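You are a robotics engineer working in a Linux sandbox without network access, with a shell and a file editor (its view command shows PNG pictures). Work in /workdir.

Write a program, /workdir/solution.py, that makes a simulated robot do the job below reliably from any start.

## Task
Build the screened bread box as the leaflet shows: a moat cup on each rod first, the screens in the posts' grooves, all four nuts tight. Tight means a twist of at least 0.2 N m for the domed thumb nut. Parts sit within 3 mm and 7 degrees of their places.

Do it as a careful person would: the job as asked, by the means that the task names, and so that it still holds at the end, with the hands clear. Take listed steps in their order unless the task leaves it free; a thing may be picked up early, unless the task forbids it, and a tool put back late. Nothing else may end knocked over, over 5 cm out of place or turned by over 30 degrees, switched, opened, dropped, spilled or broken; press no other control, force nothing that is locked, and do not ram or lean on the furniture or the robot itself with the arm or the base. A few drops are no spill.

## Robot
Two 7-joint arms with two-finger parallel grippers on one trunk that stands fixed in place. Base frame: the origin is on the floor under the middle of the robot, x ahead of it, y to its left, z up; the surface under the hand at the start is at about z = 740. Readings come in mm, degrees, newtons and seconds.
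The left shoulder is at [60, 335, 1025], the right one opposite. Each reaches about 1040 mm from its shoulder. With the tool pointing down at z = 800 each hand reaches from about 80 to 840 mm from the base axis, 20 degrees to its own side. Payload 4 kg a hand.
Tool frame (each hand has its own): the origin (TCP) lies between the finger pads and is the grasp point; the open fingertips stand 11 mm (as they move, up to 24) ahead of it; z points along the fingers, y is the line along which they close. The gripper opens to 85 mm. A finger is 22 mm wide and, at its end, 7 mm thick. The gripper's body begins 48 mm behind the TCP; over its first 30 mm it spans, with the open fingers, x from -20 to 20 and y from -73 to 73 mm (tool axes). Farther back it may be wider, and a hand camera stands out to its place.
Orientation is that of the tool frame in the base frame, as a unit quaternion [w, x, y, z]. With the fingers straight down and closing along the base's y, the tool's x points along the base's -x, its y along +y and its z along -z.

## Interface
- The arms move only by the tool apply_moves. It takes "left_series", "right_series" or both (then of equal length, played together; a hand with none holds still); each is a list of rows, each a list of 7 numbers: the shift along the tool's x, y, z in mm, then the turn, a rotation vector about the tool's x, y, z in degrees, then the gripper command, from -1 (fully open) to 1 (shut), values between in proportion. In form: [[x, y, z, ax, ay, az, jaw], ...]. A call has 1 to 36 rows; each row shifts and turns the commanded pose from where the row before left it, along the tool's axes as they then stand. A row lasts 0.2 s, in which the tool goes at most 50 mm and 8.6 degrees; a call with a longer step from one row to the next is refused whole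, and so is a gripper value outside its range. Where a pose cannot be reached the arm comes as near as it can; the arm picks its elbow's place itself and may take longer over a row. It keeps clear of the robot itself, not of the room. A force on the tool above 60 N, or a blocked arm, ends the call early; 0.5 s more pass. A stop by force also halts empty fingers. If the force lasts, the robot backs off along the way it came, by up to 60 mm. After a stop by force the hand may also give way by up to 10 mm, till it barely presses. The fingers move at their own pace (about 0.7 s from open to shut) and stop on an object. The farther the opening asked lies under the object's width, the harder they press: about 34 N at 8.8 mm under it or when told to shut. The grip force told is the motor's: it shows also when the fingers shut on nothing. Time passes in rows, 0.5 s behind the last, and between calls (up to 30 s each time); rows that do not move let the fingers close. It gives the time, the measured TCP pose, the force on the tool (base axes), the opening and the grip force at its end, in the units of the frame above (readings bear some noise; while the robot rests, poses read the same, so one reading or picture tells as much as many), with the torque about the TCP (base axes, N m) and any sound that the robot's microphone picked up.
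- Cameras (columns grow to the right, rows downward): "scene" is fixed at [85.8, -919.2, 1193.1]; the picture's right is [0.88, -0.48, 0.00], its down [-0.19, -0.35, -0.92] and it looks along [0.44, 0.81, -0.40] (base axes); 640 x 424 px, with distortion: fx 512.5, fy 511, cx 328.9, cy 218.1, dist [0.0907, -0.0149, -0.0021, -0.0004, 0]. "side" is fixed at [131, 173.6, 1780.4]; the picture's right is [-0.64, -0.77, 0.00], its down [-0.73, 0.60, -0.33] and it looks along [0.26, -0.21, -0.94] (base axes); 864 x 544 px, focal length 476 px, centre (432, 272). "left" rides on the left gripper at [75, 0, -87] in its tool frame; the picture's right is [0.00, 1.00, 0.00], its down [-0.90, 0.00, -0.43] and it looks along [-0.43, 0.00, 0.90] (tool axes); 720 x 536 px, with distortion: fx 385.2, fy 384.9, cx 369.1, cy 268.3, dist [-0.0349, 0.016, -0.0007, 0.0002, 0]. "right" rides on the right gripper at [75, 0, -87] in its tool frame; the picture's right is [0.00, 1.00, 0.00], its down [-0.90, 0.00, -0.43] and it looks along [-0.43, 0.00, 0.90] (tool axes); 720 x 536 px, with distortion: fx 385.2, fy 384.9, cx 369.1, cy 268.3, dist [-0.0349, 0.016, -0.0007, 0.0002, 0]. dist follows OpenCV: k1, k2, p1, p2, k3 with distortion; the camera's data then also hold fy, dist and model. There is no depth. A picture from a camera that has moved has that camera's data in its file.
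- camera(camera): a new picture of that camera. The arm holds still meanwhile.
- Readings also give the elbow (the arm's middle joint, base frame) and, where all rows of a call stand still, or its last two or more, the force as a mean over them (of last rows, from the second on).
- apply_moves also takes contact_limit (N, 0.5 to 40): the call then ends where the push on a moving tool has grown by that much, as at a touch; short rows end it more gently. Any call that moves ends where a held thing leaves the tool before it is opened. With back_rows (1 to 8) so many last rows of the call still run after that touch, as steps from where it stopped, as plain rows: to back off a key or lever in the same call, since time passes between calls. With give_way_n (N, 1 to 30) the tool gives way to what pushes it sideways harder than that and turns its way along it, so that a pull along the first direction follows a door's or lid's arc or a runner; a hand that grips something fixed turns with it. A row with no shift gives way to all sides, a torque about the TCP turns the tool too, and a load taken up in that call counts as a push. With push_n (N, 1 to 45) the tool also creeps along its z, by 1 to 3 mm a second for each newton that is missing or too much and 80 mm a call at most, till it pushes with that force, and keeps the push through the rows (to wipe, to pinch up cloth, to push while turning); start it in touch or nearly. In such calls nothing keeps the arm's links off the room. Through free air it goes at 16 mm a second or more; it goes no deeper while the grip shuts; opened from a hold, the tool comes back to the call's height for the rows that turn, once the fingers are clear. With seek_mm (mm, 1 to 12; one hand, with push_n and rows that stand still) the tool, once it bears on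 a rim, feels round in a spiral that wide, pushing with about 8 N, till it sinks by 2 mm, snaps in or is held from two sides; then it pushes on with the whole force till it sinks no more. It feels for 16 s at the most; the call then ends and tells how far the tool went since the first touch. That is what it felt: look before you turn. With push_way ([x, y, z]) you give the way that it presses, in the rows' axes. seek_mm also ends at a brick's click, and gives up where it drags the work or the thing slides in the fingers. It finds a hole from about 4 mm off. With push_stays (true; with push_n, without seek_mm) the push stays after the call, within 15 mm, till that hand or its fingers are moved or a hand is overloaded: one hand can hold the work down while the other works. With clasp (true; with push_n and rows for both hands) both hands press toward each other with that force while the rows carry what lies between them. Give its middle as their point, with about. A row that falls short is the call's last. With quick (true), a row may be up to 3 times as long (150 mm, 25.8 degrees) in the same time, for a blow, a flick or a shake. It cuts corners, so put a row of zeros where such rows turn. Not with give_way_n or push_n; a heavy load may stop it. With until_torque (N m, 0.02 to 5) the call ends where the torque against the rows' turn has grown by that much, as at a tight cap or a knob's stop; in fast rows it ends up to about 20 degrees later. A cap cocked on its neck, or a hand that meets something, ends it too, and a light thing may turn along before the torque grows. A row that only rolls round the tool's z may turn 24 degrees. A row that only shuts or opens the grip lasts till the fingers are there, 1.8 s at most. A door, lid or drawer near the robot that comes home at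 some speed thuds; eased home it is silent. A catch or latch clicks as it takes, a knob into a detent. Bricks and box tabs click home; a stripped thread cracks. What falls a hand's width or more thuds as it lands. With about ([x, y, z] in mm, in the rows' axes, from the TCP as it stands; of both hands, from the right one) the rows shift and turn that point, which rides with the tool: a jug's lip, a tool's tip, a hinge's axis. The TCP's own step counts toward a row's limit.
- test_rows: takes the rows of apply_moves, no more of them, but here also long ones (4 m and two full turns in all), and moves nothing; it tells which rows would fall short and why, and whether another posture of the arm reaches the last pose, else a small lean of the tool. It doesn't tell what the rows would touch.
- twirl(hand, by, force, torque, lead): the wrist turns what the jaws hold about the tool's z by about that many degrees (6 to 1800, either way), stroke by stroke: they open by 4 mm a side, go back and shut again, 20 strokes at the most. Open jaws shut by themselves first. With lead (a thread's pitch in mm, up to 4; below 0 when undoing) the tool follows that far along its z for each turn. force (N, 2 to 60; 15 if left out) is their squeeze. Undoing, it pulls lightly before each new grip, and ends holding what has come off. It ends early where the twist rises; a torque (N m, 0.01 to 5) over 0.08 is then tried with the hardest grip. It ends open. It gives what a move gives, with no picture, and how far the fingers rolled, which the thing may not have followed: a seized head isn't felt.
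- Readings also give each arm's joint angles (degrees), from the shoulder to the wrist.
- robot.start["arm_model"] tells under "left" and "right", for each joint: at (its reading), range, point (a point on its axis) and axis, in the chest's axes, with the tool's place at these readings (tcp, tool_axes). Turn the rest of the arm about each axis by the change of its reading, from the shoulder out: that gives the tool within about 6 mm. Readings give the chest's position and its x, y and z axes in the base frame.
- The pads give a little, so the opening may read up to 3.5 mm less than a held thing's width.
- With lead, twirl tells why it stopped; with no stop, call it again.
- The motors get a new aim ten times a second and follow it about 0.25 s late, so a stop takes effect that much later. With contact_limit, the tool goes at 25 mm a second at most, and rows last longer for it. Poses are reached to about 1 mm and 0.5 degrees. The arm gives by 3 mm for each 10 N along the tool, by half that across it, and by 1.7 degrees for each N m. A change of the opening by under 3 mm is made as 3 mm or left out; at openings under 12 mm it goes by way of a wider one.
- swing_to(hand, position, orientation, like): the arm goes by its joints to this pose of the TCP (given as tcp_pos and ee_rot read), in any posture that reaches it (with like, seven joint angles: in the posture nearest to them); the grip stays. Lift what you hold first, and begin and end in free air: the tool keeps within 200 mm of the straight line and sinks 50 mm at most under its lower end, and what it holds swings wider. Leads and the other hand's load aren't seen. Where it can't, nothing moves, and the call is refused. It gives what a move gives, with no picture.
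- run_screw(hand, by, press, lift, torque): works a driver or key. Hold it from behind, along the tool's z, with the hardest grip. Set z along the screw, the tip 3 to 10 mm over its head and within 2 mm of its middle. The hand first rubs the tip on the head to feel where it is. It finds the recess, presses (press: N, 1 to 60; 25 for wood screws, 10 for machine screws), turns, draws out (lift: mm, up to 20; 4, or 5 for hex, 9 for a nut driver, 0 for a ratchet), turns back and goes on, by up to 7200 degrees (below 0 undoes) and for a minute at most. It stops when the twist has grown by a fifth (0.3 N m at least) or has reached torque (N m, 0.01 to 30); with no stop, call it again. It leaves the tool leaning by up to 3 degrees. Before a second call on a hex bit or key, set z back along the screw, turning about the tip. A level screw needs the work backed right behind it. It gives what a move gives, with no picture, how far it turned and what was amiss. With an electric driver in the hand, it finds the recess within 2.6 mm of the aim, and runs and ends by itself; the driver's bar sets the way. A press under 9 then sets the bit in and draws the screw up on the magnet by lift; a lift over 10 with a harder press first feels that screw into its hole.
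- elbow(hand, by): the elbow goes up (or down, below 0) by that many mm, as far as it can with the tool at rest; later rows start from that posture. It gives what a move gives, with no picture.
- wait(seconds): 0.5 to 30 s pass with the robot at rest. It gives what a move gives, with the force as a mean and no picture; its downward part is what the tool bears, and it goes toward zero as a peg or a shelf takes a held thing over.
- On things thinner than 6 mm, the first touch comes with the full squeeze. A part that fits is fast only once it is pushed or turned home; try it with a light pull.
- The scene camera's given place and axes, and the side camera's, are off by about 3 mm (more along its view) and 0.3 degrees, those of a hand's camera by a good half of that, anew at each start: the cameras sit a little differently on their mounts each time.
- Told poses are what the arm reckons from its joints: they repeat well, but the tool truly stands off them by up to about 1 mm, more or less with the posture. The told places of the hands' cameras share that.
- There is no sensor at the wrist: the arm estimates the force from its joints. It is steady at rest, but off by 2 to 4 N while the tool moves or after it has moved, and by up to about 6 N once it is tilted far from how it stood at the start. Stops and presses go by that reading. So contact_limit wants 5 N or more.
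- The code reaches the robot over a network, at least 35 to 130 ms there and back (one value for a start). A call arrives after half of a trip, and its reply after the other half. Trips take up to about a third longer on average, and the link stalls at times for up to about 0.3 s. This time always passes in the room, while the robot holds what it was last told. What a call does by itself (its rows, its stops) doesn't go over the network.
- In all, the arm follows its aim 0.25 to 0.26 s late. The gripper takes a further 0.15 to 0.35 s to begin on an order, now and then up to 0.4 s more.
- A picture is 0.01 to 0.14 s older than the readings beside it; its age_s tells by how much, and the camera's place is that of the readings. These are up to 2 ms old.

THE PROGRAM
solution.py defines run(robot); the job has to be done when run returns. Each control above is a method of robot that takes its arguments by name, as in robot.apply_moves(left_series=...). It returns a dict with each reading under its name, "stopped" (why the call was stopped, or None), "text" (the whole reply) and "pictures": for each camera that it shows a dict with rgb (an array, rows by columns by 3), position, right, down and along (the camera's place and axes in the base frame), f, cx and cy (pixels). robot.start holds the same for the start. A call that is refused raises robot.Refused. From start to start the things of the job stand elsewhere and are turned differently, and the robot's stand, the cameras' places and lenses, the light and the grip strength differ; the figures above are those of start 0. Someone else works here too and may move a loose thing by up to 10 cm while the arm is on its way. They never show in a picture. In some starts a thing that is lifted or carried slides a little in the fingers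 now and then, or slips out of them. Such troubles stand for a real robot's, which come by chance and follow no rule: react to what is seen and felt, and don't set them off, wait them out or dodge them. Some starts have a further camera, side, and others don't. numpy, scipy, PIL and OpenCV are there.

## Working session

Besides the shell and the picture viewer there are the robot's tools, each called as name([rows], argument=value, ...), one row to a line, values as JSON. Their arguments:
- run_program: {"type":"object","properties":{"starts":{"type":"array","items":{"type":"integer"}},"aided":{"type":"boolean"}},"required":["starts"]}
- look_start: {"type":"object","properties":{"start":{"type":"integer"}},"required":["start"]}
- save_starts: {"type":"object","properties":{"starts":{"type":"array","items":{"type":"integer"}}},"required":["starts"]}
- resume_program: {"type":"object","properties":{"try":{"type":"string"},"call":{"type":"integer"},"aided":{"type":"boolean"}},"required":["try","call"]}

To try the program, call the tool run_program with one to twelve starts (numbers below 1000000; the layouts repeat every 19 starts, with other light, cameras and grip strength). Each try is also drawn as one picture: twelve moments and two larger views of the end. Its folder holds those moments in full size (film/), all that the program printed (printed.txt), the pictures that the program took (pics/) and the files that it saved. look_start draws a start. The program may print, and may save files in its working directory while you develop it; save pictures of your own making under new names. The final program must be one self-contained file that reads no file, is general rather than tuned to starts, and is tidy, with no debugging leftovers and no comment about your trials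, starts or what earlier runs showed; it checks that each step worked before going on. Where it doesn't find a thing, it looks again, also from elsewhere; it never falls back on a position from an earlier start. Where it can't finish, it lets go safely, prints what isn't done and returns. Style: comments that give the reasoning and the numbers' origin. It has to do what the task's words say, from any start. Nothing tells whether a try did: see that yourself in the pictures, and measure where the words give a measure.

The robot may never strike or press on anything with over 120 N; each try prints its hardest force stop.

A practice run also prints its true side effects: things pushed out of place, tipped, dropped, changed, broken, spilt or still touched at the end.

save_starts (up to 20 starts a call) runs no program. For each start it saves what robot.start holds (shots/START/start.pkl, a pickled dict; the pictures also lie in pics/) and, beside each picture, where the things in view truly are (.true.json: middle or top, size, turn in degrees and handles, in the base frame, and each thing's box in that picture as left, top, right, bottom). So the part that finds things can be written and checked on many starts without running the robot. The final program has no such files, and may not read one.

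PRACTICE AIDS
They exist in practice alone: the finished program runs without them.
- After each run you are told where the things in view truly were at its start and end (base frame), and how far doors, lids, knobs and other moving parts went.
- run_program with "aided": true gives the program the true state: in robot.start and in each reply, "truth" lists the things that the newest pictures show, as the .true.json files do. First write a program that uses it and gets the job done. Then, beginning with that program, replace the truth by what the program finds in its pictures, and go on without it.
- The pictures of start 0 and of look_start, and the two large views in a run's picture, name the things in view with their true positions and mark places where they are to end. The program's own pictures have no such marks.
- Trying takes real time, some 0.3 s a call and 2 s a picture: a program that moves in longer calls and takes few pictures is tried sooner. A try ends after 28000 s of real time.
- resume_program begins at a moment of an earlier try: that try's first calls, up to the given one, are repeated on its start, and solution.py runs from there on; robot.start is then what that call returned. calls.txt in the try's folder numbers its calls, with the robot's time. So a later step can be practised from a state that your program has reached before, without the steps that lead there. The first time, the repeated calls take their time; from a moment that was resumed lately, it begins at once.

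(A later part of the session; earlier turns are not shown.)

```bash
cd /workdir; cat src/e_steps.py src/f_plan.py
```

```text
# ------------------------------------------------------------------ the leaflet's steps

OVER_RODS = TABLE + ROD_TIP + 32     # parts are carried this high, so that they may slide in the fingers
HIGH = TABLE + ROD_TIP + 55          # from this TCP height on, the fingers pass well over the rods


class Grip:
    """A way to hold a part. take and leave are lists of (tool pose in the part's frame, opening):
    take leads from the pose for the close look to the shut fingers, and leave frees them from
    the part on its seat. The part is carried in the pose hold, and it is width thick there.
    A grip that presses goes on till the fingertips touch, before it shuts."""

    def __init__(self, hold, width, take, leave, cost=0.0, presses=False):
        self.hold, self.width, self.take, self.leave, self.cost = hold, width, take, leave, cost
        self.opening, self.presses = take[0][1], presses


def pinch(hold, width, opening, rise, cost=0.0, up_later=Z):
    """A grip from above: straight down onto the part, and straight up off it."""
    return Grip(hold, width, [(shift(z=rise) @ hold, opening), (hold, opening), (hold, SHUT)],
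                [(hold, opening), (shift(*rise * up_later) @ hold, opening)], cost)


def at_edge(edge, side, skew, height, tilt, gap, depth):
    """A tool pose for a board's edge, with one finger over it and one under it. The lower pad
    passes the edge at height, slopes down by tilt and reaches depth beyond the edge, at an angle
    of skew. edge is a frame on the lower edge whose x points into the board."""
    pad = edge @ shift(z=height) @ turn(Y, tilt) @ turn(Z, skew)
    return pad @ frame((depth - abs(skew) / 8 - fingertip(gap), 0, gap / 2), side * Y, X)


def board_grips(shape, thickness, leave, halves=(105, 85), lying=np.eye(4),
                places=((0, 0), (33, 0), (-33, 0), (30, -15), (-30, 15))):
    """A board lies on a riser only 22 mm high, and the hand is 146 mm across its fingers. So the
    hand comes in sloping by 30 degrees, and levels out as it raises the edge and shuts.
    The rows are height, tilt, opening and depth. Grips off the middle are for more reach."""
    take = [(60, 30, 36, -25), (-2, 30, 36, -15), (-2, 30, 36, 20), (12, 25, thickness + 19, 26),
            (24, 19, thickness + 13, 26), (35, 12, thickness + 7, 26), (35, 12, SHUT, 26), (70, 0, SHUT, 26)]
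    grips = []
    for bearing, side, (aside, skew) in itertools.product(range(0, shape.period, 90), (1, -1), places):
        at = functools.partial(at_edge, lying @ turn(Z, bearing) @ shift(-halves[bearing // 90 % 2], aside), side, skew)
        routes = [[(at(height, tilt * (1 + abs(skew) / 200), max(opening, thickness), depth), opening)
                   for height, tilt, opening, depth in rows] for rows in (take, leave)]
        grips.append(Grip(at(0, 0, thickness, 22), thickness, *routes, abs(aside) / 4))
    return grips


class Step:
    """Parts of one shape: the height they wait at, their seats on the plinth, the height over
    the table where they meet the rods or grooves, how far short of the seat they are let go,
    and from how steeply above the free hand may watch that."""

    def __init__(self, shape, foot, seats, grips, entry=ROD_TIP, short=0.0, elevations=(25, 40, 55)):
        self.shape, self.foot, self.seats, self.grips = shape, TABLE + foot, seats, grips
        self.entry, self.short, self.elevations = entry - seats[0][2, 3], short, elevations


def on_rods(height, yaws=(0, 0, 0, 0)):
    return [upright((*rod, height), yaw) for rod, yaw in zip(RODS, yaws)]


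# The stack over the table: plinth 16, cup 32, floor 8, post 105, roof 8.
CUP_SEAT, FLOOR_SEAT, POST_SEAT, ROOF_SEAT, NUT_SEAT = np.cumsum([PLINTH_TOP, 32, 8, 105, 8])

# A rod comes up through the cup by 133 mm, so the hand leans out of its way and takes the hub
# with the corner of its fingertips.
CUPS = Step(CUP, 0, on_rods(CUP_SEAT), [pinch(shift(z=19) @ downward(0, 39) @ shift(-11, 0, -24), 16, 30, 45)])
# Level, the hand would reach the table before the floor board its seat: it slopes and opens, and
# the board sinks down the rods on the lower finger.
FLOOR_GRIPS = board_grips(FLOOR, 12.7, [(34, 0, 20, 22), (22, 11, 20, 22), (13, 17, 26, 22), (5, 23, 31, 22),
                                        (-4, 29, 36, 22), (-4, 29, 36, -20), (60, 29, 36, -50)])
FLOORS = Step(FLOOR, 22, [shift(z=FLOOR_SEAT)], FLOOR_GRIPS, short=38, elevations=(45, 55))
# A post is taken so deep that the tip of its rod ends 11 mm short of the gripper's body.
POSTS = Step(POST, 0, on_rods(POST_SEAT, (180, 90, 0, -90)),
             [pinch(shift(z=88) @ downward(yaw, lean), 22, 36, 64, abs(lean) / 10)
              for yaw in (0, 90, 180, 270) for lean in (0, 15, 30, -15)])
# With two screens in it, a post is free only at its corners. The fingers then close across one
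# diagonal, and reach only 5 mm inward of it, which keeps them 4 mm clear of the screens.
CORNER_GRIPS = [pinch(turn(Z, 45) @ shift(5 - max(lean, 0) / 5.5, 0, 104) @ downward(0, lean) @ shift(11, 0, -12)
                      @ turn(Z, roll), 31, 42, 50, abs(lean) / 8)
                for roll in (0, 180) for lean in (0, 15, -15, 30, -30, -45)]
# A hand that leans steeply takes a screen higher and beyond its middle, so as to clear the next
# screen in the rack and then the nearer rod.
SCREEN_GRIPS = [pinch(shift(beyond, 0, height) @ downward(0, lean), 6, 20, 50, abs(lean) / 6)
                for lean, beyond, height in ((0, 0, 104), (20, 0, 104), (-20, 0, 104), (-45, -15, 112.5))]
LONG_SCREENS = Step(LONG_SCREEN, 6, [shift(0, y, POST_SEAT) for y in (70, -70)], SCREEN_GRIPS, ROOF_SEAT)
SHORT_SCREENS = Step(SHORT_SCREEN, 6, [upright((x, 0, POST_SEAT), 90) for x in (90, -90)], SCREEN_GRIPS, ROOF_SEAT)
# The lower finger is in the way for the roof's last 12 mm; it slides down the rods by itself.
ROOF_GRIPS = board_grips(ROOF, 8, [(9, 0, 16, 22), (9, 0, 16, -25), (70, 0, 16, -35)])
ROOFS = Step(ROOF, 22, [shift(z=ROOF_SEAT)], ROOF_GRIPS, short=12, elevations=(45, 55))
# Shut fingertips press on the roof beside its hatch, within the four rods.
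PRESSING = [pinch(shift(x, y, 8) @ downward(yaw, lean) @ shift(z=-fingertip(SHUT)), SHUT, SHUT, 60, abs(lean) / 8)
            for x, y, yaws in ((82, 0, (90, 270)), (-82, 0, (90, 270)), (0, -66, (0, 180)))
            for yaw in yaws for lean in (0, 20, -20)]
# A nut slides onto its rod till it is 6 mm over the roof. The pads meet it 9 mm from their ends.
NUTS = Step(NUT, 0, on_rods(NUT_SEAT),
            [pinch(shift(z=11 + abs(lean) / 9) @ downward(0, lean) @ shift(z=-15), 26, 38, 50, abs(lean) / 8)
             for lean in (0, 15, -15, 30, -30)], short=6)
LEAFLET = CUPS, FLOORS, POSTS, LONG_SCREENS, SHORT_SCREENS, ROOFS, NUTS
BOARDS, SCREENS = (FLOORS, ROOFS), (LONG_SCREENS, SHORT_SCREENS)


def lying_grip(along, yaw, lean, up_later=Z, width=22):
    """A grip on a fallen part, with the lowest corner of the fingers 3 mm over the table."""
    hold = shift(along, 0, 3 + 11 * abs(np.sin(np.radians(lean)))) @ downward(yaw, lean) @ shift(z=-24)
    return pinch(hold, width, width + 10, 55, abs(along + 30) / 10, up_later)


def frame_grips(shape):
    """A screen that lies flat is wider than the fingers open, so they pinch one bar of its frame
    from above. The mesh lies less than 2 mm under the frame's face: the inner fingertip is set
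    down on it, and catches the bar only while the hand leans outward by 8 degrees."""
    side = shape.patch[1] - BAR / 2
    places = [(x, BAR / 2, -Z) for x in (0, 35, -35)] + [(s * side, z, s * X) for s in (1, -1) for z in (22, 52)]
    grips = []
    for (x, z, outward), roll in itertools.product(places, (1, -1)):
        hold = frame((x, 0, z), roll * np.cross(Y, outward), -Y - np.tan(np.radians(8)) * outward) @ shift(z=-24.2)
        near, above = hold @ shift(z=-5), hold @ shift(z=-60)
        grips.append(Grip(hold, 11.5, [(above, 17), (near, 17), (near, SHUT)], [], 30, presses=True))
    return grips


# Far better, a fallen screen that has an edge off the table is taken there, like a board.
FALLEN_GRIPS = {step: board_grips(step.shape, 6, [], (step.shape.patch[1], 52), frame((0, -3, 52), X, Y),
                                  list(itertools.product((0, 20, -20, 40, -40), (0, 20, -20, 40, -40))))
                + frame_grips(step.shape) for step in SCREENS}

# A way to set a part down on a free spot of the table: the grips, the part's pose on that spot
# as it is let go, and the shape that it then has.
Aside = collections.namedtuple('Aside', 'grips rest shape')


def righting(shape, tilt, angles):
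    """Sets down a tipped cup or nut, leant back to tilt. The fingers close across its widest rim
    and come from the side of its top by one of the angles. They reach as far past the rim's
    middle as leaves their low corner 1.5 mm over the table, both in taking and in setting down."""
    height, width = (9.3, 26) if shape.whole is NUT else (8.2, 45.5)
    rest, middle = shift(z=2) @ shape.whole.leaning(tilt) @ inv(shape.stance), moved(shape.stance, height * Z)
    heights, grips = np.array([middle[2], moved(rest, middle)[2]]) - 1.5, []
    for angle in angles:
        leans = np.radians([angle, angle - tilt_of(shape.stance) + tilt])
        depth, aside = max((min(9, *(heights - 11 * abs(np.sin(leans)) + aside * np.sin(leans)) / np.cos(leans)), -abs(aside), aside)
                           for aside in range(-4, 5))[::2]
        hold = shift(*middle) @ downward(180, angle) @ shift(-aside, 0, depth - fingertip(width))
        grips += [pinch(hold @ turn(Z, roll), width, width + 12, 50, 9 - depth, rest[2, :3]) for roll in (0, 180)]
    return Aside(grips, rest, min(shape.kin, key=lambda other: abs(tilt_of(other.stance) - tilt)))


def lengthwise(shape, width):
    """Moves a tipped nut as it lies, by its foot and its dome. That may fit in beside the box."""
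    return Aside([lying_grip(0, yaw, lean, Z, width) for yaw in (90, 270) for lean in (0, 20, -20, 35, -35)],
                 np.eye(4), shape)


# A hand near the table can lean by about a quarter turn in all, so a part may be righted in
# stages; the last 15 degrees (a cup's last 40) it rocks back by itself. Where no hand has room
# for that, the part is first laid down in the open.
SET_ASIDE = {
    CUP: [Aside([pinch(shift(z=19 + abs(lean) / 6) @ downward(0, lean) @ shift(z=-24), 16, 30, 45, abs(lean) / 10)
                 for lean in (0, 20, -20, -35)], np.eye(4), CUP)],
    CUP_ON_SIDE: [righting(CUP_ON_SIDE, 15, (37, 25, 50)), righting(CUP_ON_SIDE, 40, (0, 20, -10))],
    CUP_ON_HEAD: [righting(CUP_ON_HEAD, 40, (40, 55)), righting(CUP_ON_HEAD, 90, (0, 20, -15))],
    NUT: [Aside(NUTS.grips, np.eye(4), NUT)],
    NUT_ON_EDGE: [righting(NUT_ON_EDGE, 15, (18, 0, 35, -15)), righting(NUT_ON_EDGE, 52, (0, 30, -30)),
                  lengthwise(NUT_ON_EDGE, 24)],
    NUT_ON_SIDE: [righting(NUT_ON_SIDE, 15, (37, 25, 50)), righting(NUT_ON_SIDE, 52, (18, 0, -15)),
                  righting(NUT_ON_SIDE, 90, (0, 30, -30)), lengthwise(NUT_ON_SIDE, 20)],
    NUT_ON_HEAD: [righting(NUT_ON_HEAD, 90, (30, 38, 52)), righting(NUT_ON_HEAD, 180, (0, 25, -25))],
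    POST: [Aside(POSTS.grips, np.eye(4), POST)],
    FALLEN_POST: [Aside([lying_grip(along, *way, -X) for along in (-36, -12, 12)
                         for way in ((180, -45), (180, -30), (180, -60), (0, 20), (0, 35))],
                        shift(-11, 0, 52.5) @ turn(Y, 90), POST),
                  Aside([lying_grip(along, 0, lean) for along in (-42, -20, 0) for lean in (0, 25, -25)],
                        np.eye(4), FALLEN_POST)]}


# ------------------------------------------------------------------ planning

SWING_GAP = 12       # the least room for a swing, whose path is known only roughly


def raised(pose, z):
    return at_height(pose, max(pose[2, 3], z))


def along(poses, mm, degrees):
    return [poses[0]] + [pose for a, b in zip(poses, poses[1:]) for pose in steps(a, b, mm, degrees)]


# A route is a list of (tool pose, opening). These are the routes for a grip and a pose of its part.

def taking(grip, pose):
    route = [(pose @ tool, opening) for tool, opening in grip.take]
    return [(raised(route[0][0], HIGH), route[0][1]), *route, (raised(pose, OVER_RODS) @ grip.hold, SHUT)]


def leaving(grip, pose):
    route = [(pose @ tool, opening) for tool, opening in grip.leave]
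    return [*route, (raised(route[-1][0], HIGH), route[-1][1])]


def placing(grip, pose, short=0.0):
    return [(over @ grip.hold, grip.width) for over in (raised(pose, OVER_RODS), shift(z=short) @ pose)] \
        + leaving(grip, pose)


def giving(grip, pose):
    return [(pose @ grip.hold, 36), (pose @ grip.hold @ shift(z=-60), 36)]


def receiving(grip, pose):
    """It begins with a look from above, since a hand at the board's level sees only its edge."""
    at, back = giving(grip, pose)
    return [(shift(z=70) @ back[0], 36), back, at]


def carrying(start, end, long_way):
    """Poses from start to end at the height of the higher one, turning the short way round or the long."""
    first, last = raised(start, end[2, 3]), raised(end, start[2, 3])
    change = difference(last, first)
    if long_way:
        change[3:] -= 360 * unit(change[3:])
    return [start] + [nudged(first, change * k / 6) for k in range(7)] + [end]


def room(route, obstacles):
    """The least gap of the hand along a route. The fingers have to work close to things, so 5 mm
    are added to theirs, and the table (the first obstacle) counts only if they would touch it."""
    least = np.inf
    for (a, _), (b, opening) in zip(route, route[1:]):
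        boxes = placed(along([a, b], 20, 15), hand_boxes(opening))
        least = min(least, clearance(boxes[:, :4], obstacles[1:], 20).min() + 5,
                    clearance(boxes[:, :4], obstacles[:1], 20).min() * 10,
                    clearance(boxes[:, 4:], obstacles, 20).min())
    return least


def strain(arm, poses):
    """A quick guess at how awkward poses are: by how far the wrist, 310 mm behind the TCP, is out
    of its easy range from the shoulder or over on the other arm's side, and by how far the hand
    points back at the shoulder."""
    poses = np.array(poses)
    wrist = poses[:, :3, 3] - 310 * poses[:, :3, 2]
    reach, across = wrist - arm.chain.points[1], np.maximum(30 - arm.side * wrist[:, 1], 0)
    distance = np.linalg.norm(reach, axis=1)
    backward = -(unit(reach) * poses[:, :3, 2]).sum(1)
    return (np.maximum(abs(distance - 540) - 130, 0) / 6 + across / 25 + np.maximum(backward - 0.3, 0) * 30).max()


def swing_room(arm, start, end, obstacles):
    joints = np.linspace(start, end, int(abs(end - start).max() / 2) + 2)
    hand = placed(arm.chain.forward(joints)[0], hand_boxes(arm.opening))
    return min(clearance(hand, obstacles).min(), clearance(arm.chain.links(joints), obstacles).min())


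def posture_for(arm, poses, obstacles):
    """The posture at the first pose, open to a swing from home, from which the arm gets through
    all the poses best, and the degrees that it then has to spare."""
    joints = arm.chain.postures(poses[0])
    if len(joints):
        trace, ease = arm.chain.follow(joints, along(poses, 40, 8))
        for k in np.argsort(-np.minimum(ease, 30) + abs(joints - arm.joints).max(1) / 40)[:5]:
            if ease[k] > 0 and clearance(arm.chain.links(trace[::2, k]), obstacles).min() > 10 \
                    and swing_room(arm, HOME, joints[k], obstacles) > SWING_GAP:
                return joints[k], ease[k]
    return None, -np.inf


# A part's way has one leg, or several where it is handed over. An end of a leg has the hand's
# route, the part's pose, and the obstacles. spin is the share of that pose which only tells
# apart turns that look alike.
End = collections.namedtuple('End', 'route pose obstacles spin part seat cost', defaults=(np.eye(4), None, None, 0))
Leg = collections.namedtuple('Leg', 'arm grip origin goal long_way joints worth')


def plan_leg(arms, grips, origins, goals, doubts):
    """The best leg from one of the origins to one of the goals, or None. doubts counts the
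    troubles that each arm has had with each grip."""
    def options(grip, ends):
        for end in ends:
            route = end.route(grip, end.pose)
            poses = [pose for pose, _ in route]
            costs = {arm: strain(arm, poses) for arm in arms}
            gap = room(route, end.obstacles) if min(costs.values()) < 25 else 0
            if gap > 2:
                yield end, poses, {arm: cost + end.cost + 10 - min(gap, 15) / 1.5 for arm, cost in costs.items()}

    ranked = []
    for grip in grips:
        takes = list(options(grip, origins))
        places = takes and list(options(grip, goals))
        for (origin, take, take_cost), (goal, place, place_cost) in itertools.product(takes, places):
            angle = np.degrees(np.arccos(np.clip((np.sum(take[-1][:3, :3] * place[0][:3, :3]) - 1) / 2, -1, 1)))
            for arm, long_way in itertools.product(arms, {False, angle > 110 and tilt_of(goal.pose) < 1}):
                cost = grip.cost + 5 * doubts[arm, grip] + take_cost[arm] + place_cost[arm]
                ranked.append((cost + abs(360 * long_way - angle) / 40, (arm, grip, origin, goal, long_way), take, place))
    ranked.sort(key=lambda entry: entry[0])

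    known = {}

    def reachable(arm, poses):
        if (arm, id(poses)) not in known:
            joints = arm.chain.postures(poses[0])
            known[arm, id(poses)] = clearance(placed(poses, BODY), arm.other.parked).min() > 0 \
                and len(joints) and arm.chain.follow(joints, along(poses, 40, 8))[1].max() > 3
        return known[arm, id(poses)]

    best, tries = None, collections.Counter()
    for cost, choice, take, place in ranked:
        arm, grip, origin, goal, long_way = choice
        keys = (arm, id(take)), (arm, id(place))
        if best and 5 - cost < best.worth or tries.total() > 400:
            break
        # Few tries with each take and each place leave time for quite other ways.
        if max(tries[key] for key in keys) >= 3 or not (reachable(arm, take) and reachable(arm, place)):
            continue
        tries.update(keys)
        carry, load = carrying(take[-1], place[0], long_way), origin.part.shape.boxes
        gaps = clearance(placed(along(carry, 30, 10) @ inv(grip.hold), load), goal.obstacles)
        if room([(pose, grip.width) for pose in carry], goal.obstacles) < 8 or gaps.min() < min(8, *gaps[[0, -1]]) - 1:
            continue
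        around = np.concatenate([origin.obstacles, placed(origin.pose, load), arm.other.parked])
        joints, ease = posture_for(arm, take + carry + place, around)
        worth = min(ease, 15) / 3 - cost
        if ease > 3 and (best is None or worth > best.worth):
            best = Leg(*choice, joints, worth)
    return best


def stations(step):
    """Poses in which a part is handed over, above all else; each list has those that look alike.
    A board lies far enough out for the two wrists, which are nearer to the shoulders when the
    hands meet at a right angle than when they face each other. A screen may also slope, with its
    face toward the one hand and its top toward the other."""
    level = [upright((760 if yaw % 90 else 600, 0, 1140), yaw) for yaw in range(0, step.shape.period, 45)]
    if step in BOARDS:
        return [[pose @ spin for spin in step.shape.spins] for pose in level]
    return [[pose @ turn(Z, yaw) @ inv(WINDOW) @ turn(Z, 180) for yaw in (0, 180)] for pose in level] + [
        [upright((560, 0, 1030), yaw) @ turn(X, tilt)] for yaw in (0, 40, -40, 180, 140, -140) for tilt in (45, 70)]


def after_giving(leg):
    """The origins for the other hand, which takes the part over at the end of a leg."""
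    arm, grip, part = leg.arm, leg.grip, leg.origin.part
    take, hold = [pose for pose, _ in leg.origin.route(grip, leg.origin.pose)], leg.goal.pose @ grip.hold
    trace, _ = arm.chain.follow(leg.joints[None], along(take + carrying(take[-1], hold, leg.long_way), 40, 8))
    obstacles = np.concatenate([leg.goal.obstacles, placed(hold, hand_boxes(36)), arm.chain.links(trace[-1])[0]])
    return [End(receiving, leg.goal.pose @ spin, obstacles, spin, part) for spin in part.spins]


def plan_way(arms, step, origins, goals, doubts):
    """The fewest legs that bring a part to a seat, or None. A level hand cannot turn a board by
    a quarter, and the grip that lifts a fallen screen is seldom one for putting it in. So these
    may pass from hand to hand, once or twice."""
    meetings = [[End(giving, pose, goals[0].obstacles) for pose in poses]
                for poses in stations(step) if step in BOARDS or origins[0].part.fallen]
    fronts = [([], [arm], origins) for arm in arms] if meetings else [([], arms, origins)]
    for handovers in range(3):
        ways = [legs + [plan_leg(hands, step.grips, ends, goals, doubts)] for legs, hands, ends in fronts]
        ways = [legs for legs in ways if legs[-1]]
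        if ways or handovers == 2:
            return max(ways, key=lambda legs: sum(leg.worth for leg in legs), default=None)
        grips = step.grips if handovers else FALLEN_GRIPS.get(step, step.grips)
        onward = [(legs, plan_leg(hands, grips, ends, meeting, doubts))
                  for legs, hands, ends in fronts for meeting in meetings]
        fronts = [(legs + [leg], [leg.arm.other], after_giving(leg)) for legs, leg in onward if leg]


STROKE_ROW = 7.2     # degrees; a row may turn by 8.6


def stroking(pose, grip, sweep):
    """The hand's poses in one stroke that turns a part clockwise."""
    return [pose @ turn(Z, -angle) @ grip.hold for angle in np.arange(0, sweep + 1, STROKE_ROW)]


def plan_strokes(arms, pose, grips, spins, sweeps, obstacles, doubts):
    """The arm and its posture, and the grip, spin and sweep for turning a seated part, or None."""
    ranked = []
    for grip, spin, sweep in itertools.product(grips, spins, sweeps):
        poses = stroking(pose @ spin, grip, sweep)
        poses = [raised(poses[0], HIGH + 10), *poses[:-1:5], *poses[::-5]]
        gap = room([(pose, grip.opening) for pose in poses], obstacles)
        ranked += [(grip.cost * 2 + 5 * doubts[arm, grip] + strain(arm, poses) - min(gap, 15) / 1.5 - sweep / 12,
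                    poses, arm, (grip, spin, sweep)) for arm in arms if gap > 3]
    found = []
    for cost, poses, arm, stroke in sorted(ranked, key=lambda entry: entry[0])[:80]:
        joints, ease = posture_for(arm, poses, np.concatenate([obstacles, arm.other.parked]))
        if ease > 4 and clearance(placed(poses, BODY), arm.other.parked).min() > 0:
            found.append((min(ease, 20) / 2 - cost, (arm, joints, *stroke)))
        if len(found) == 8:
            break
    return max(found, key=lambda entry: entry[0])[1] if found else None


def viewpoint(helper, points, blind, elevations, screening, obstacles):
    """A posture from which the helper's camera sees the points well, and sees them across the
    directions blind, along which other views tell little."""
    middle, ranked = points.mean(0), []
    size = np.linalg.norm(points - middle, axis=1).max()
    for bearing, elevation, extra in itertools.product(range(0, 360, 15), elevations, (0, 70)):
        # The camera looks 25.5 degrees off the tool. The points go 10 degrees off the picture's
        # middle, away from the fingers.
        tool = downward(bearing, 90 - elevation - 15.5)
        sight = turn(Z, bearing)[:3, :3] @ (np.cos(np.radians(elevation)), 0, -np.sin(np.radians(elevation)))
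        eye = middle - sight * (190 + size + extra)
        tool = shift(*eye) @ tool @ shift(*-CAMERA[:3, 3])
        cost = strain(helper, [tool])
        if cost < 16 and clearance(placed([tool], hand_boxes(FULL_OPENING)), obstacles)[0] > 30:
            shown = 1 - hidden(eye, points, screening).mean()
            ranked.append((shown * np.prod(1 - (blind @ sight) ** 2) - extra / 500 - cost / 50, tool))
    for _, tool in sorted(ranked, key=lambda entry: -entry[0])[:25]:
        joints, _ = posture_for(helper, [tool], obstacles)
        if joints is not None:
            return joints
    return None
```

```bash
cd /workdir; sed -n 1,420p src/g_job.py
```

```text
# ------------------------------------------------------------------ the job

TABLE_BOX = box((190, 1000), (-1400, 700), (TABLE - 40, TABLE - 3))
# Camera places (x, y, z) and the tool's bearing and lean for a look over the left half of the
# table; those for the right half are their mirror images. Later looks are from a little aside.
SURVEY = [(340, 330, 1150, 0, -18), (360, 60, 1150, 0, -18), (450, 20, 1120, 80, 0),
          (560, 60, 1160, 170, -25), (560, 330, 1160, 180, -25), (500, 400, 1120, 260, 0)]
SURVEY_SHIFTS = (0, 0), (30, 60), (-20, -30)
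WORK_AREA = (500, 0), (280, 600)         # its middle, and how far it reaches from there
LEVELS = {PLINTH: [PLINTH_TOP], FLOOR: [8], ROOF: [8, 14]}   # the heights of their flat tops
HOVER = 5                                # a part is lined up this far over where it may catch


def slips(part):
    """Poses in the hand that a search might not get to from where a part was last seen. A tall
    part may have slid far down, a board may sag, and a touch at its end tips a screen."""
    poses = [part.link.expected @ shift(z=-sink) for sink in np.arange(8, part.shape.height / 3, 8)]
    if part.shape.flat:
        pads, axis = shift(z=12), X / 2 if part.shape in (FLOOR, ROOF) else Y
        poses += [pads @ turn(axis, angle) @ inv(pads) @ part.link.pose for angle in (-16, -8, 8, 16)]
    return poses


class Scene:
    """What is known of the things on the table, and the looking and getting about that it takes."""

    def __init__(self, robot):
        state = dict(robot.start)
        self.arms = left, right = [Arm(robot, name, state) for name in ('left', 'right')]
        left.other, right.other = right, left
        self.fixtures, self.plinth, self.things = {'table': [TABLE_BOX], 'robot': [TRUNK, NECK]}, None, []
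        self.spots = None                # where there is table to set a part down on
        self.survey_shifts = itertools.cycle(SURVEY_SHIFTS)
        self.begun = False               # whether any part has been in a hand

    def built(self):
        return [self.plinth] + [thing for thing in self.things if thing.carrier is self.plinth]

    def doubtful(self):
        return [thing for thing in self.built()[1:] if thing.seat is None]

    def loose(self, shape=None):
        return [thing for thing in self.things
                if thing.carrier is None and thing is not self.plinth and shape in (None, thing.shape)]

    def obstacles(self, *without):
        return np.concatenate([*self.fixtures.values(), solid(thing for thing in self.things if thing not in without)])

    # -------------------------------------------------------------- getting about

    def swing_room(self, arm, joints):
        return swing_room(arm, arm.joints, joints, np.concatenate([self.obstacles(), arm.other.boxes()]))

    def park(self, arm):
        if abs(arm.joints - HOME).max() < 8:
            return
        for _ in range(3):
            if self.swing_room(arm, HOME) > SWING_GAP:
                break
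            arm.move(shift(-15, 20 * arm.side, 40) @ arm.aim)
        arm.swing(HOME)

    def park_both(self):
        for arm in sorted(self.arms, key=lambda arm: -self.swing_room(arm, HOME)):
            self.park(arm)

    def travel(self, arm, joints):
        """Takes one arm to a posture, and the other one out of its way."""
        if self.swing_room(arm.other, HOME) < SWING_GAP:
            self.park(arm)
        self.park(arm.other)
        if self.swing_room(arm, joints) < SWING_GAP:
            self.park(arm)
        arm.swing(joints)

    def draw_in(self):
        """Lifts both hands over whatever may be on the table, before any of it has been seen."""
        for arm in self.arms:
            x, y, z = arm.aim[:3, 3]
            drawn = shift(min(480 - x, 0), arm.side * max(200 - arm.side * y, 0), max(1080 - z, 0))
            arm.move(raised(arm.aim, 1030), drawn @ arm.aim)

    # -------------------------------------------------------------- looking

    def look_around(self):
        shots, (dx, dy) = [], next(self.survey_shifts)
        for arm in self.arms:
            tools = [shift(x + dx, arm.side * (y + dy), z) @ downward(arm.side * yaw, lean) @ shift(*-CAMERA[:3, 3])
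                     for x, y, z, yaw, lean in SURVEY]
            joints, _ = posture_for(arm, tools, self.obstacles())
            if joints is None:
                raise Trouble(f'the {arm.name} arm finds no way to look over the table')
            self.travel(arm, joints)
            for tool in tools:
                arm.move(tool)
                shots.append(arm.look())
        return shots

    def find_plinth(self, shots):
        """Once a board hides the plinth from above, that board shows where it has got to."""
        boards = [thing for thing in self.things if thing.seat is not None and thing.shape in (FLOOR, ROOF)]
        shape, foot = (boards[-1].shape, boards[-1].pose[2, 3]) if boards else (PLINTH, TABLE)
        # It looks the same from both sides. Its front is the side toward the robot, or the right.
        front = yaw_of(self.plinth.pose) if self.plinth else -135
        guesses = [upright((*found.pose[:2, 3], TABLE), front + wrap(yaw_of(found.pose) - front, 180))
                   for found in choose(candidates(shape, foot, shots, [], *WORK_AREA, 14), 1)]
        if guesses and not self.plinth:
            self.plinth = Thing(PLINTH, guesses.pop(), sliding(PLINTH, 5, 2))
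        elif self.plinth:
            relocate(self.plinth.link, self.built(), shots, [], sliding(PLINTH, 5, 2), guesses)
            settle(self.plinth, 5)
        if not self.plinth or evidence(sightings(self.built(), shots, [], 3)) < 0:
            raise Trouble('the plinth is not to be seen')

    def find_doubtful(self, shots):
        """A part that was left to the plinth in some trouble is on its seat, stuck over it, or gone."""
        for part in self.doubtful():
            link, rises = part.link, np.arange(8, TABLE + ROD_TIP + 8 - part.pose[2, 3], 8)
            relocate(link, [part], shots, self.things, link.spread, [shift(z=rise) @ link.pose for rise in rises])
            beside_rod = part.shape.round and np.linalg.norm((link.pose - link.expected)[:2, 3]) > 4
            link.expected = link.pose
            note('doubtful', self, shots, part, match=round(agreement(sightings([part], shots, self.things, 3)), 2))
            if beside_rod or agreement(sightings([part], shots, self.things, 3)) < 1.5 * part.shape.chance:
                self.things.remove(part)

    def note_fixtures(self, shots):
        """The stands, the risers under the boards and the rack of the screens, as first seen."""
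        self.fixtures.setdefault('stands', stands(shots, self.plinth))
        for board in self.loose(FLOOR) + self.loose(ROOF):
            self.fixtures.setdefault(board.shape.name, placed(at_height(board.pose, TABLE), [box(66, 60, (0, 20))]))
        screens = [screen for screen in self.loose(LONG_SCREEN) + self.loose(SHORT_SCREEN) if not screen.fallen]
        if len(screens) == 4:
            x, y, _ = np.mean([screen.pose[:3, 3] for screen in screens], 0)
            rack = upright((x, y, TABLE), yaw_of(screens[0].pose))
            self.fixtures.setdefault('rack', placed(rack, [box(57, 71, (0, 45))]))

    def dropped(self, step, shots):
        """Candidates for a part that lies any way up, on the table, on the plinth or on a board."""
        if step.shape.flat:
            return fallen_screens(step.shape, shots, self.things) if step in SCREENS else []
        places = [(TABLE, *WORK_AREA)] + [(support.pose[2, 3] + level, support.pose[:2, 3], 120)
                                          for support in self.things for level in LEVELS.get(support.shape, ())]
        # The rack and the risers have bars of the same wood as a post.
        bars = [self.fixtures[name] for name in ('rack', FLOOR.name, ROOF.name) if name in self.fixtures]
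        ways = [(shape, 5, []) for shape in step.shape.kin] + [(FALLEN_POST, 14, bars)] * (step is POSTS)
        return [candidate for (foot, *area), (shape, *options) in itertools.product(places, ways)
                for candidate in candidates(shape, foot, shots, self.things, *area, *options)]

    def find_parts(self, step, shots, before):
        """Parts stand as they were laid out till the work begins. Later, those count first that are
        where they were before or match well, and the rest may have fallen. The box's own long edges
        match a screen too well for that."""
        def plain(each):
            stayed = any(other.shape is step.shape and not other.fallen
                         and np.linalg.norm((other.pose - each.thing.pose)[:3, 3]) < 6 for other in before)
            return not self.begun or stayed or each.match > 1.5 * step.shape.chance and step not in SCREENS

        missing = len(step.seats) - sum(thing.shape.whole is step.shape for thing in self.things)
        if missing:
            ranked = candidates(step.shape, step.foot, shots, self.things, *WORK_AREA, 2 * missing + 12)
            found = choose(filter(plain, ranked), missing)
            self.things += found if len(found) == missing else choose(ranked + self.dropped(step, shots), missing, found)

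    def survey(self):
        """Finds the plinth and the parts that are not fitted. Returns whether all were found."""
        shots = self.look_around()
        self.find_plinth(shots)
        before, self.things = self.loose(), self.built()
        self.find_doubtful(shots)
        # The big things come first: they tell how the cameras sit, and they hide small ones.
        for step in BOARDS:
            self.find_parts(step, shots, before)
        fit(self.things, shots, blurs=(4, 2.5, 1.5, 1))
        for step in *SCREENS, POSTS, CUPS, NUTS:
            self.find_parts(step, shots, before)
        fit(self.things, shots, blurs=(1.5, 1))
        for thing in self.loose():
            tell_apart(thing, shots, self.things)
        for thing in [self.plinth] + self.loose():
            settle(thing, 0.5)
        for arm in self.arms:        # a dozen pictures have told six times better how the camera sits
            arm.mount = Link(arm.mount.pose, MOUNT_SPREAD / 6)
        self.note_fixtures(shots)
        self.spots = table_spots(shots, self.plinth)
        note('survey', self, shots)
        return len(self.things) == 1 + sum(len(step.seats) for step in LEAFLET)

    def check_loose(self, part, arm):
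        """Measures a part on the table from close by; it and its neighbours have to be where they were."""
        shots = [arm.look()]
        if part.shape is POST or part.shape.whole.round:
            tell_apart(part, shots, self.things, part.shape.kin)
        else:
            search(part.link, [part], shots, self.things, sliding(part.shape, 2, 3))
        settle(part, 2)
        seen = fit(self.things, shots)
        note('close', self, shots, part, near=[(s.thing.shape.name[:4], s.count, round(agreement([s]), 2)) for s in seen])
        if evidence(seen, part) < 0:
            self.things.remove(part)
            raise Trouble(f'the {part.shape.name} is not where it was')
        for each in seen:        # right before the lens, even half a mm would spoil the match
            if each.count > 80 and each.pixels_per_mm < 4 and agreement([each]) < each.thing.shape.chance / 2:
                raise Trouble(f'a {each.thing.shape.name} is no longer where it was')

    def follow_box(self, shots):
        """The plinth is loose, and anything may have moved it. A search from far off can end with
        only one end of the box in place, so it is repeated till it stays where it is."""
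        for enough in 0.45, 0.65, 0.65, 0.65:
            last = self.plinth.pose
            relocate(self.plinth.link, self.built(), shots, self.things, sliding(PLINTH, 2.5, 1.2), enough=enough)
            settle(self.plinth, 1.5)
            if np.linalg.norm(difference(self.plinth.pose, last)) < 4:
                break
        for shot in shots:
            search(shot.links[0], self.built(), [shot], self.things, TOOL_SPREAD)

    def measure(self, part, eyes, with_box=True, earlier=()):
        """Measures a held or fitted part against what is built so far, with the cameras of the
        arms in eyes and any earlier shots. Returns whether it was seen."""
        if part.carrier in self.arms and not part.carrier.holds:
            raise Trouble(f'the {part.shape.name} has slipped out of the fingers')
        shots, built = [*earlier, *(arm.look() for arm in eyes)], self.built() if with_box else []
        for thing in built:
            if thing.seat is not None and thing is not part:
                thing.reseat()
        if with_box:
            self.follow_box(shots)
        relocate(part.link, [part], shots, self.things, part.link.spread, slips(part) if part.carrier in self.arms else [])
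        if part.shape is POST and part.carrier is self.plinth and part.seat is None:
            tell_apart(part, shots, self.things)
            part.link.expected = part.link.pose
        seen = fit(list(dict.fromkeys([part, *built])), shots, self.things, (2, 1.2, 0.8))
        settle(self.plinth, 0.5)
        note('measure', self, shots, part, match=[(s.count, round(agreement([s]), 2)) for s in seen if s.thing is part],
             built=[round(agreement([s for s in seen if s.thing is not part and s.shot is shot]), 2) for shot in shots])
        if with_box and evidence([each for each in seen if each.thing is not part]) < 0:
            raise Trouble('the plinth is not where it was')
        # A hand sees the flat part that it holds edge on, which fits many a wrong pose. So a view
        # that shows much of such a part has to bear it out by itself.
        broad = [each for each in seen if each.thing is part and each.count > 150 and part.shape.flat]
        return evidence(seen, part) > 0 and all(agreement([each]) > 1.2 * part.shape.chance for each in broad)


class Insertion:
    """Gets the part that a hand holds over the plinth down onto its seat, and lets it go."""

    def __init__(self, job, step, leg):
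        self.job, self.step, self.arm, self.grip, self.part = job, step, leg.arm, leg.grip, leg.origin.part
        self.seat, self.eyes = step.seats[leg.goal.seat] @ leg.goal.spin, [leg.arm]

    def target(self, height):
        """Where the part belongs while it is height over its seat."""
        pose = self.job.plinth.pose @ self.seat
        if self.step in SCREENS:
            # Posts have play on their rods, so the grooves are taken as they were measured.
            grooves = [moved(post.pose, np.array(groove)) for post in self.job.seated[POSTS].values()
                       for groove in ((8, 0, 105), (0, 8, 105))]
            a, b = (min(grooves, key=lambda groove: np.linalg.norm(groove - moved(pose, np.array([end, 0, 105]))))
                    for end in np.array([-1, 1]) * self.part.shape.patch[1])
            pose = frame((a + b) / 2 - 105 * Z, b - a, Z)
        if self.part.shape.round:
            pose = frame(pose[:3, 3], self.part.pose[:3, 0], Z)
        return shift(z=height) @ pose

    @property
    def height(self):
        return self.part.pose[2, 3] - self.target(0)[2, 3]

    def aim_at(self, height, change=np.eye(4)):
        return self.arm.aim_for(self.target(height) @ change @ inv(self.part.link.pose))

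    def measure(self):
        if not self.job.measure(self.part, self.eyes):
            raise Trouble(f'the {self.part.shape.name} is not to be seen in the hand')

    def watch(self, tried):
        """Brings the free hand's camera to where it sees the part go in, and not along a line of
        sight that was tried before."""
        job, arm, part, seat = self.job, self.arm, self.part, self.target(0)
        poses = along([arm.aim] + [pose for pose, _ in placing(self.grip, seat, self.step.short)], 40, 20)
        trace, _ = arm.chain.follow(arm.joints[None], poses)
        obstacles = np.concatenate([job.obstacles(), *placed(poses, hand_boxes(40)), *arm.chain.links(trace[:, 0])])
        hover, edges = self.target(self.step.entry + HOVER), part.shape.edges[::7, 0]
        screening = np.concatenate([solid(job.built()[1:]), arm.boxes(), placed(seat @ self.grip.hold, hand_boxes(20))])
        points = np.concatenate([moved(hover, edges), moved(seat, edges)])
        if self.step in BOARDS:              # a board hides the plinth from above
            points = np.concatenate([moved(hover @ shift(z=part.shape.height), edges),
                                     moved(job.plinth.pose, PLINTH.edges[::9, 0])])
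            screening = np.concatenate([screening, placed(hover, part.shape.boxes)])
        # The working hand's camera tells little along its own sight, and it sees a screen edge on.
        blind = [seat[:3, 0]] * 2 if self.step in SCREENS else [unit((part.pose - arm.aim @ CAMERA)[:3, 3])]
        job.park(arm.other)
        joints = viewpoint(arm.other, points, np.array(blind + tried), self.step.elevations, screening, obstacles)
        self.eyes = [arm]
        if joints is None:
            note('no viewpoint')
        if joints is not None:
            arm.other.swing(joints)
            self.eyes.append(arm.other)
            tried.append(unit(points.mean(0) - (arm.other.aim @ CAMERA)[:3, 3]))

    @property
    def miss(self):
        """The farthest that any of the part's edges lies off its place, sideways."""
        points = self.part.shape.edges[:, 0]
        return np.linalg.norm((moved(self.part.pose, points) - moved(self.target(0), points))[:, :2], axis=1).max()

    def hover(self, height):
        arm, goal = self.arm, self.aim_at(height + HOVER)
        arm.go(raised(arm.aim, goal[2, 3] + 3), shift(z=3) @ goal, goal, mm=5, degrees=2, contact_limit=15)
        self.measure()
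        note('line', miss=difference(self.part.pose, self.target(height + HOVER)).round(2), offset=round(self.miss, 2))

    def line_up(self):
        """Returns whether the part has come to hover over its seat. A screen passes the rods by
        only 4 mm, so one that is nearly that far off is first set right over their tips."""
        for _ in range(3):
            if self.step in SCREENS and self.miss > 3:
                self.hover(ROD_TIP - POST_SEAT)
            self.hover(self.step.entry)
            if self.miss < 1.1:
                break
        return self.miss < 3

    def wiggle(self):
        """Rubs a big part round on whatever has caught it, by about the play that it has to find.
        The robot's own seeking pushes so hard that the part would tip in the fingers."""
        middle, start = self.part.pose, self.arm.aim
        poses = [middle @ upright(min(0.5 + k / 18, 1.4) * turn(Z, 50 * k)[:3, 0], 0.45 * np.sin(k / 2.5))
                 @ inv(middle) @ start for k in range(30)]
        self.arm.move(*poses, start)

    def enter(self):
        """Feels the part onto its rods or into its grooves, and returns whether it went. A rod is
        thinner for its last 12 mm, and the holes have about 0.8 mm of play where it widens."""
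        arm, past = self.arm, max(self.step.entry - 18, self.step.short - 1)
        self.measure()
        for attempt in range(4):
            if not self.line_up():
                continue
            # A steady error in the measurement would spoil all tries alike, so later ones go round it.
            goal = shift(*0.8 * (attempt > 0) * turn(Z, 120 * attempt)[:3, 0]) @ self.aim_at(past)
            stopped = arm.touch(at_height(goal, arm.aim[2, 3] - 3), goal)
            self.measure()
            note('down', height=round(self.height, 1), stopped=stopped and stopped[:50], force=arm.state[arm.name + '_force'])
            if self.height > past + 3:
                if self.step in BOARDS + SCREENS:
                    self.wiggle()
                    arm.move(goal, mm=2.5, contact_limit=5)
                else:
                    arm.feel()
                self.measure()
                note('down', felt=round(self.height, 1))
            if self.height < past + 3:
                return True
        arm.go(raised(arm.aim, self.aim_at(self.step.entry + 20)[2, 3]), mm=6)
        return False

    def slide(self):
        """Lowers the part, now that rods or grooves guide it."""
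        arm, short = self.arm, self.step.short
        for attempt in range(6):
            if self.miss > (10 if self.step in SCREENS else 5):      # pushing on would drag the box along
                raise Trouble(f'the {self.part.shape.name} is beside its rod or groove')
            if self.height < short + 1.3:
                break
            change = np.eye(4)
            if self.step is POSTS:
                # The floor board's rim passes 0.5 mm from the post's two outer faces, so its foot
                # is swung inward by 2 mm as it goes by there; later tries vary that.
                inward = turn(Z, 45 + 30 * (0, 1, -1)[attempt % 3])[:3, 0]
                change = shift(*inward * (2 + attempt / 5)) @ turn(np.cross(inward, Z), 0.9)
            if self.height > short + 20:
                arm.move(self.aim_at(short + 15), mm=4, contact_limit=12)
            stopped = arm.move(self.aim_at(short + 8, change), self.aim_at(short - 1, change), mm=2.5, degrees=0.5, contact_limit=8 + attempt)
            self.measure()
            note('down', slid=round(self.height, 1), stopped=stopped and stopped[:50], force=arm.state[arm.name + '_force'])
        if self.height > short + 1.3:
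            raise Trouble(f'the {self.part.shape.name} catches {self.height:.0f} mm over its seat')
        if self.step is POSTS:        # back out toward the rim, which leaves the screens the most room
            arm.move(self.aim_at(0.5, shift(-0.3, -0.3)))

    def leave_to_plinth(self):
        """From now on the part counts as lying on the plinth, and is looked for at its seat."""
        pose = self.target(self.step.short * (self.step is NUTS))
        self.part.carrier, self.part.link = self.job.plinth, Link(inv(self.job.plinth.pose) @ pose, spread_of(2, 2))

    def let_go(self):
        arm, seat = self.arm, shift(z=self.step.short * (self.step is NUTS)) @ self.job.plinth.pose @ self.seat
        slipped = shift(*(arm.link.pose - seat @ self.grip.hold)[:2, 3])
        route = [(arm.aim_for(slipped @ pose), opening) for pose, opening in leaving(self.grip, seat)]
        arm.grip(route[0][1])
        self.leave_to_plinth()
        arm.follow(route[1:-1], 12)
        arm.go(route[-1][0])

    def run(self):
        tried = []
        try:
            while True:
                self.watch(tried)
                if self.enter():
                    break
                if len(tried) == 3 or len(self.eyes) == 1:
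                    raise Trouble(f'the {self.part.shape.name} does not go in')
            self.slide()
        except Trouble:
            if not self.arm.holds and self.height < self.step.entry + HOVER + 3:
                self.leave_to_plinth()       # it may well have slid down to its seat
            raise
        self.let_go()
        if not (self.job.measure(self.part, self.eyes) and self.job.confirm(self.step, self.part)):
            raise Trouble(f'the {self.part.shape.name} does not sit right')


class Job(Scene):
    def __init__(self, robot):
        super().__init__(robot)
```

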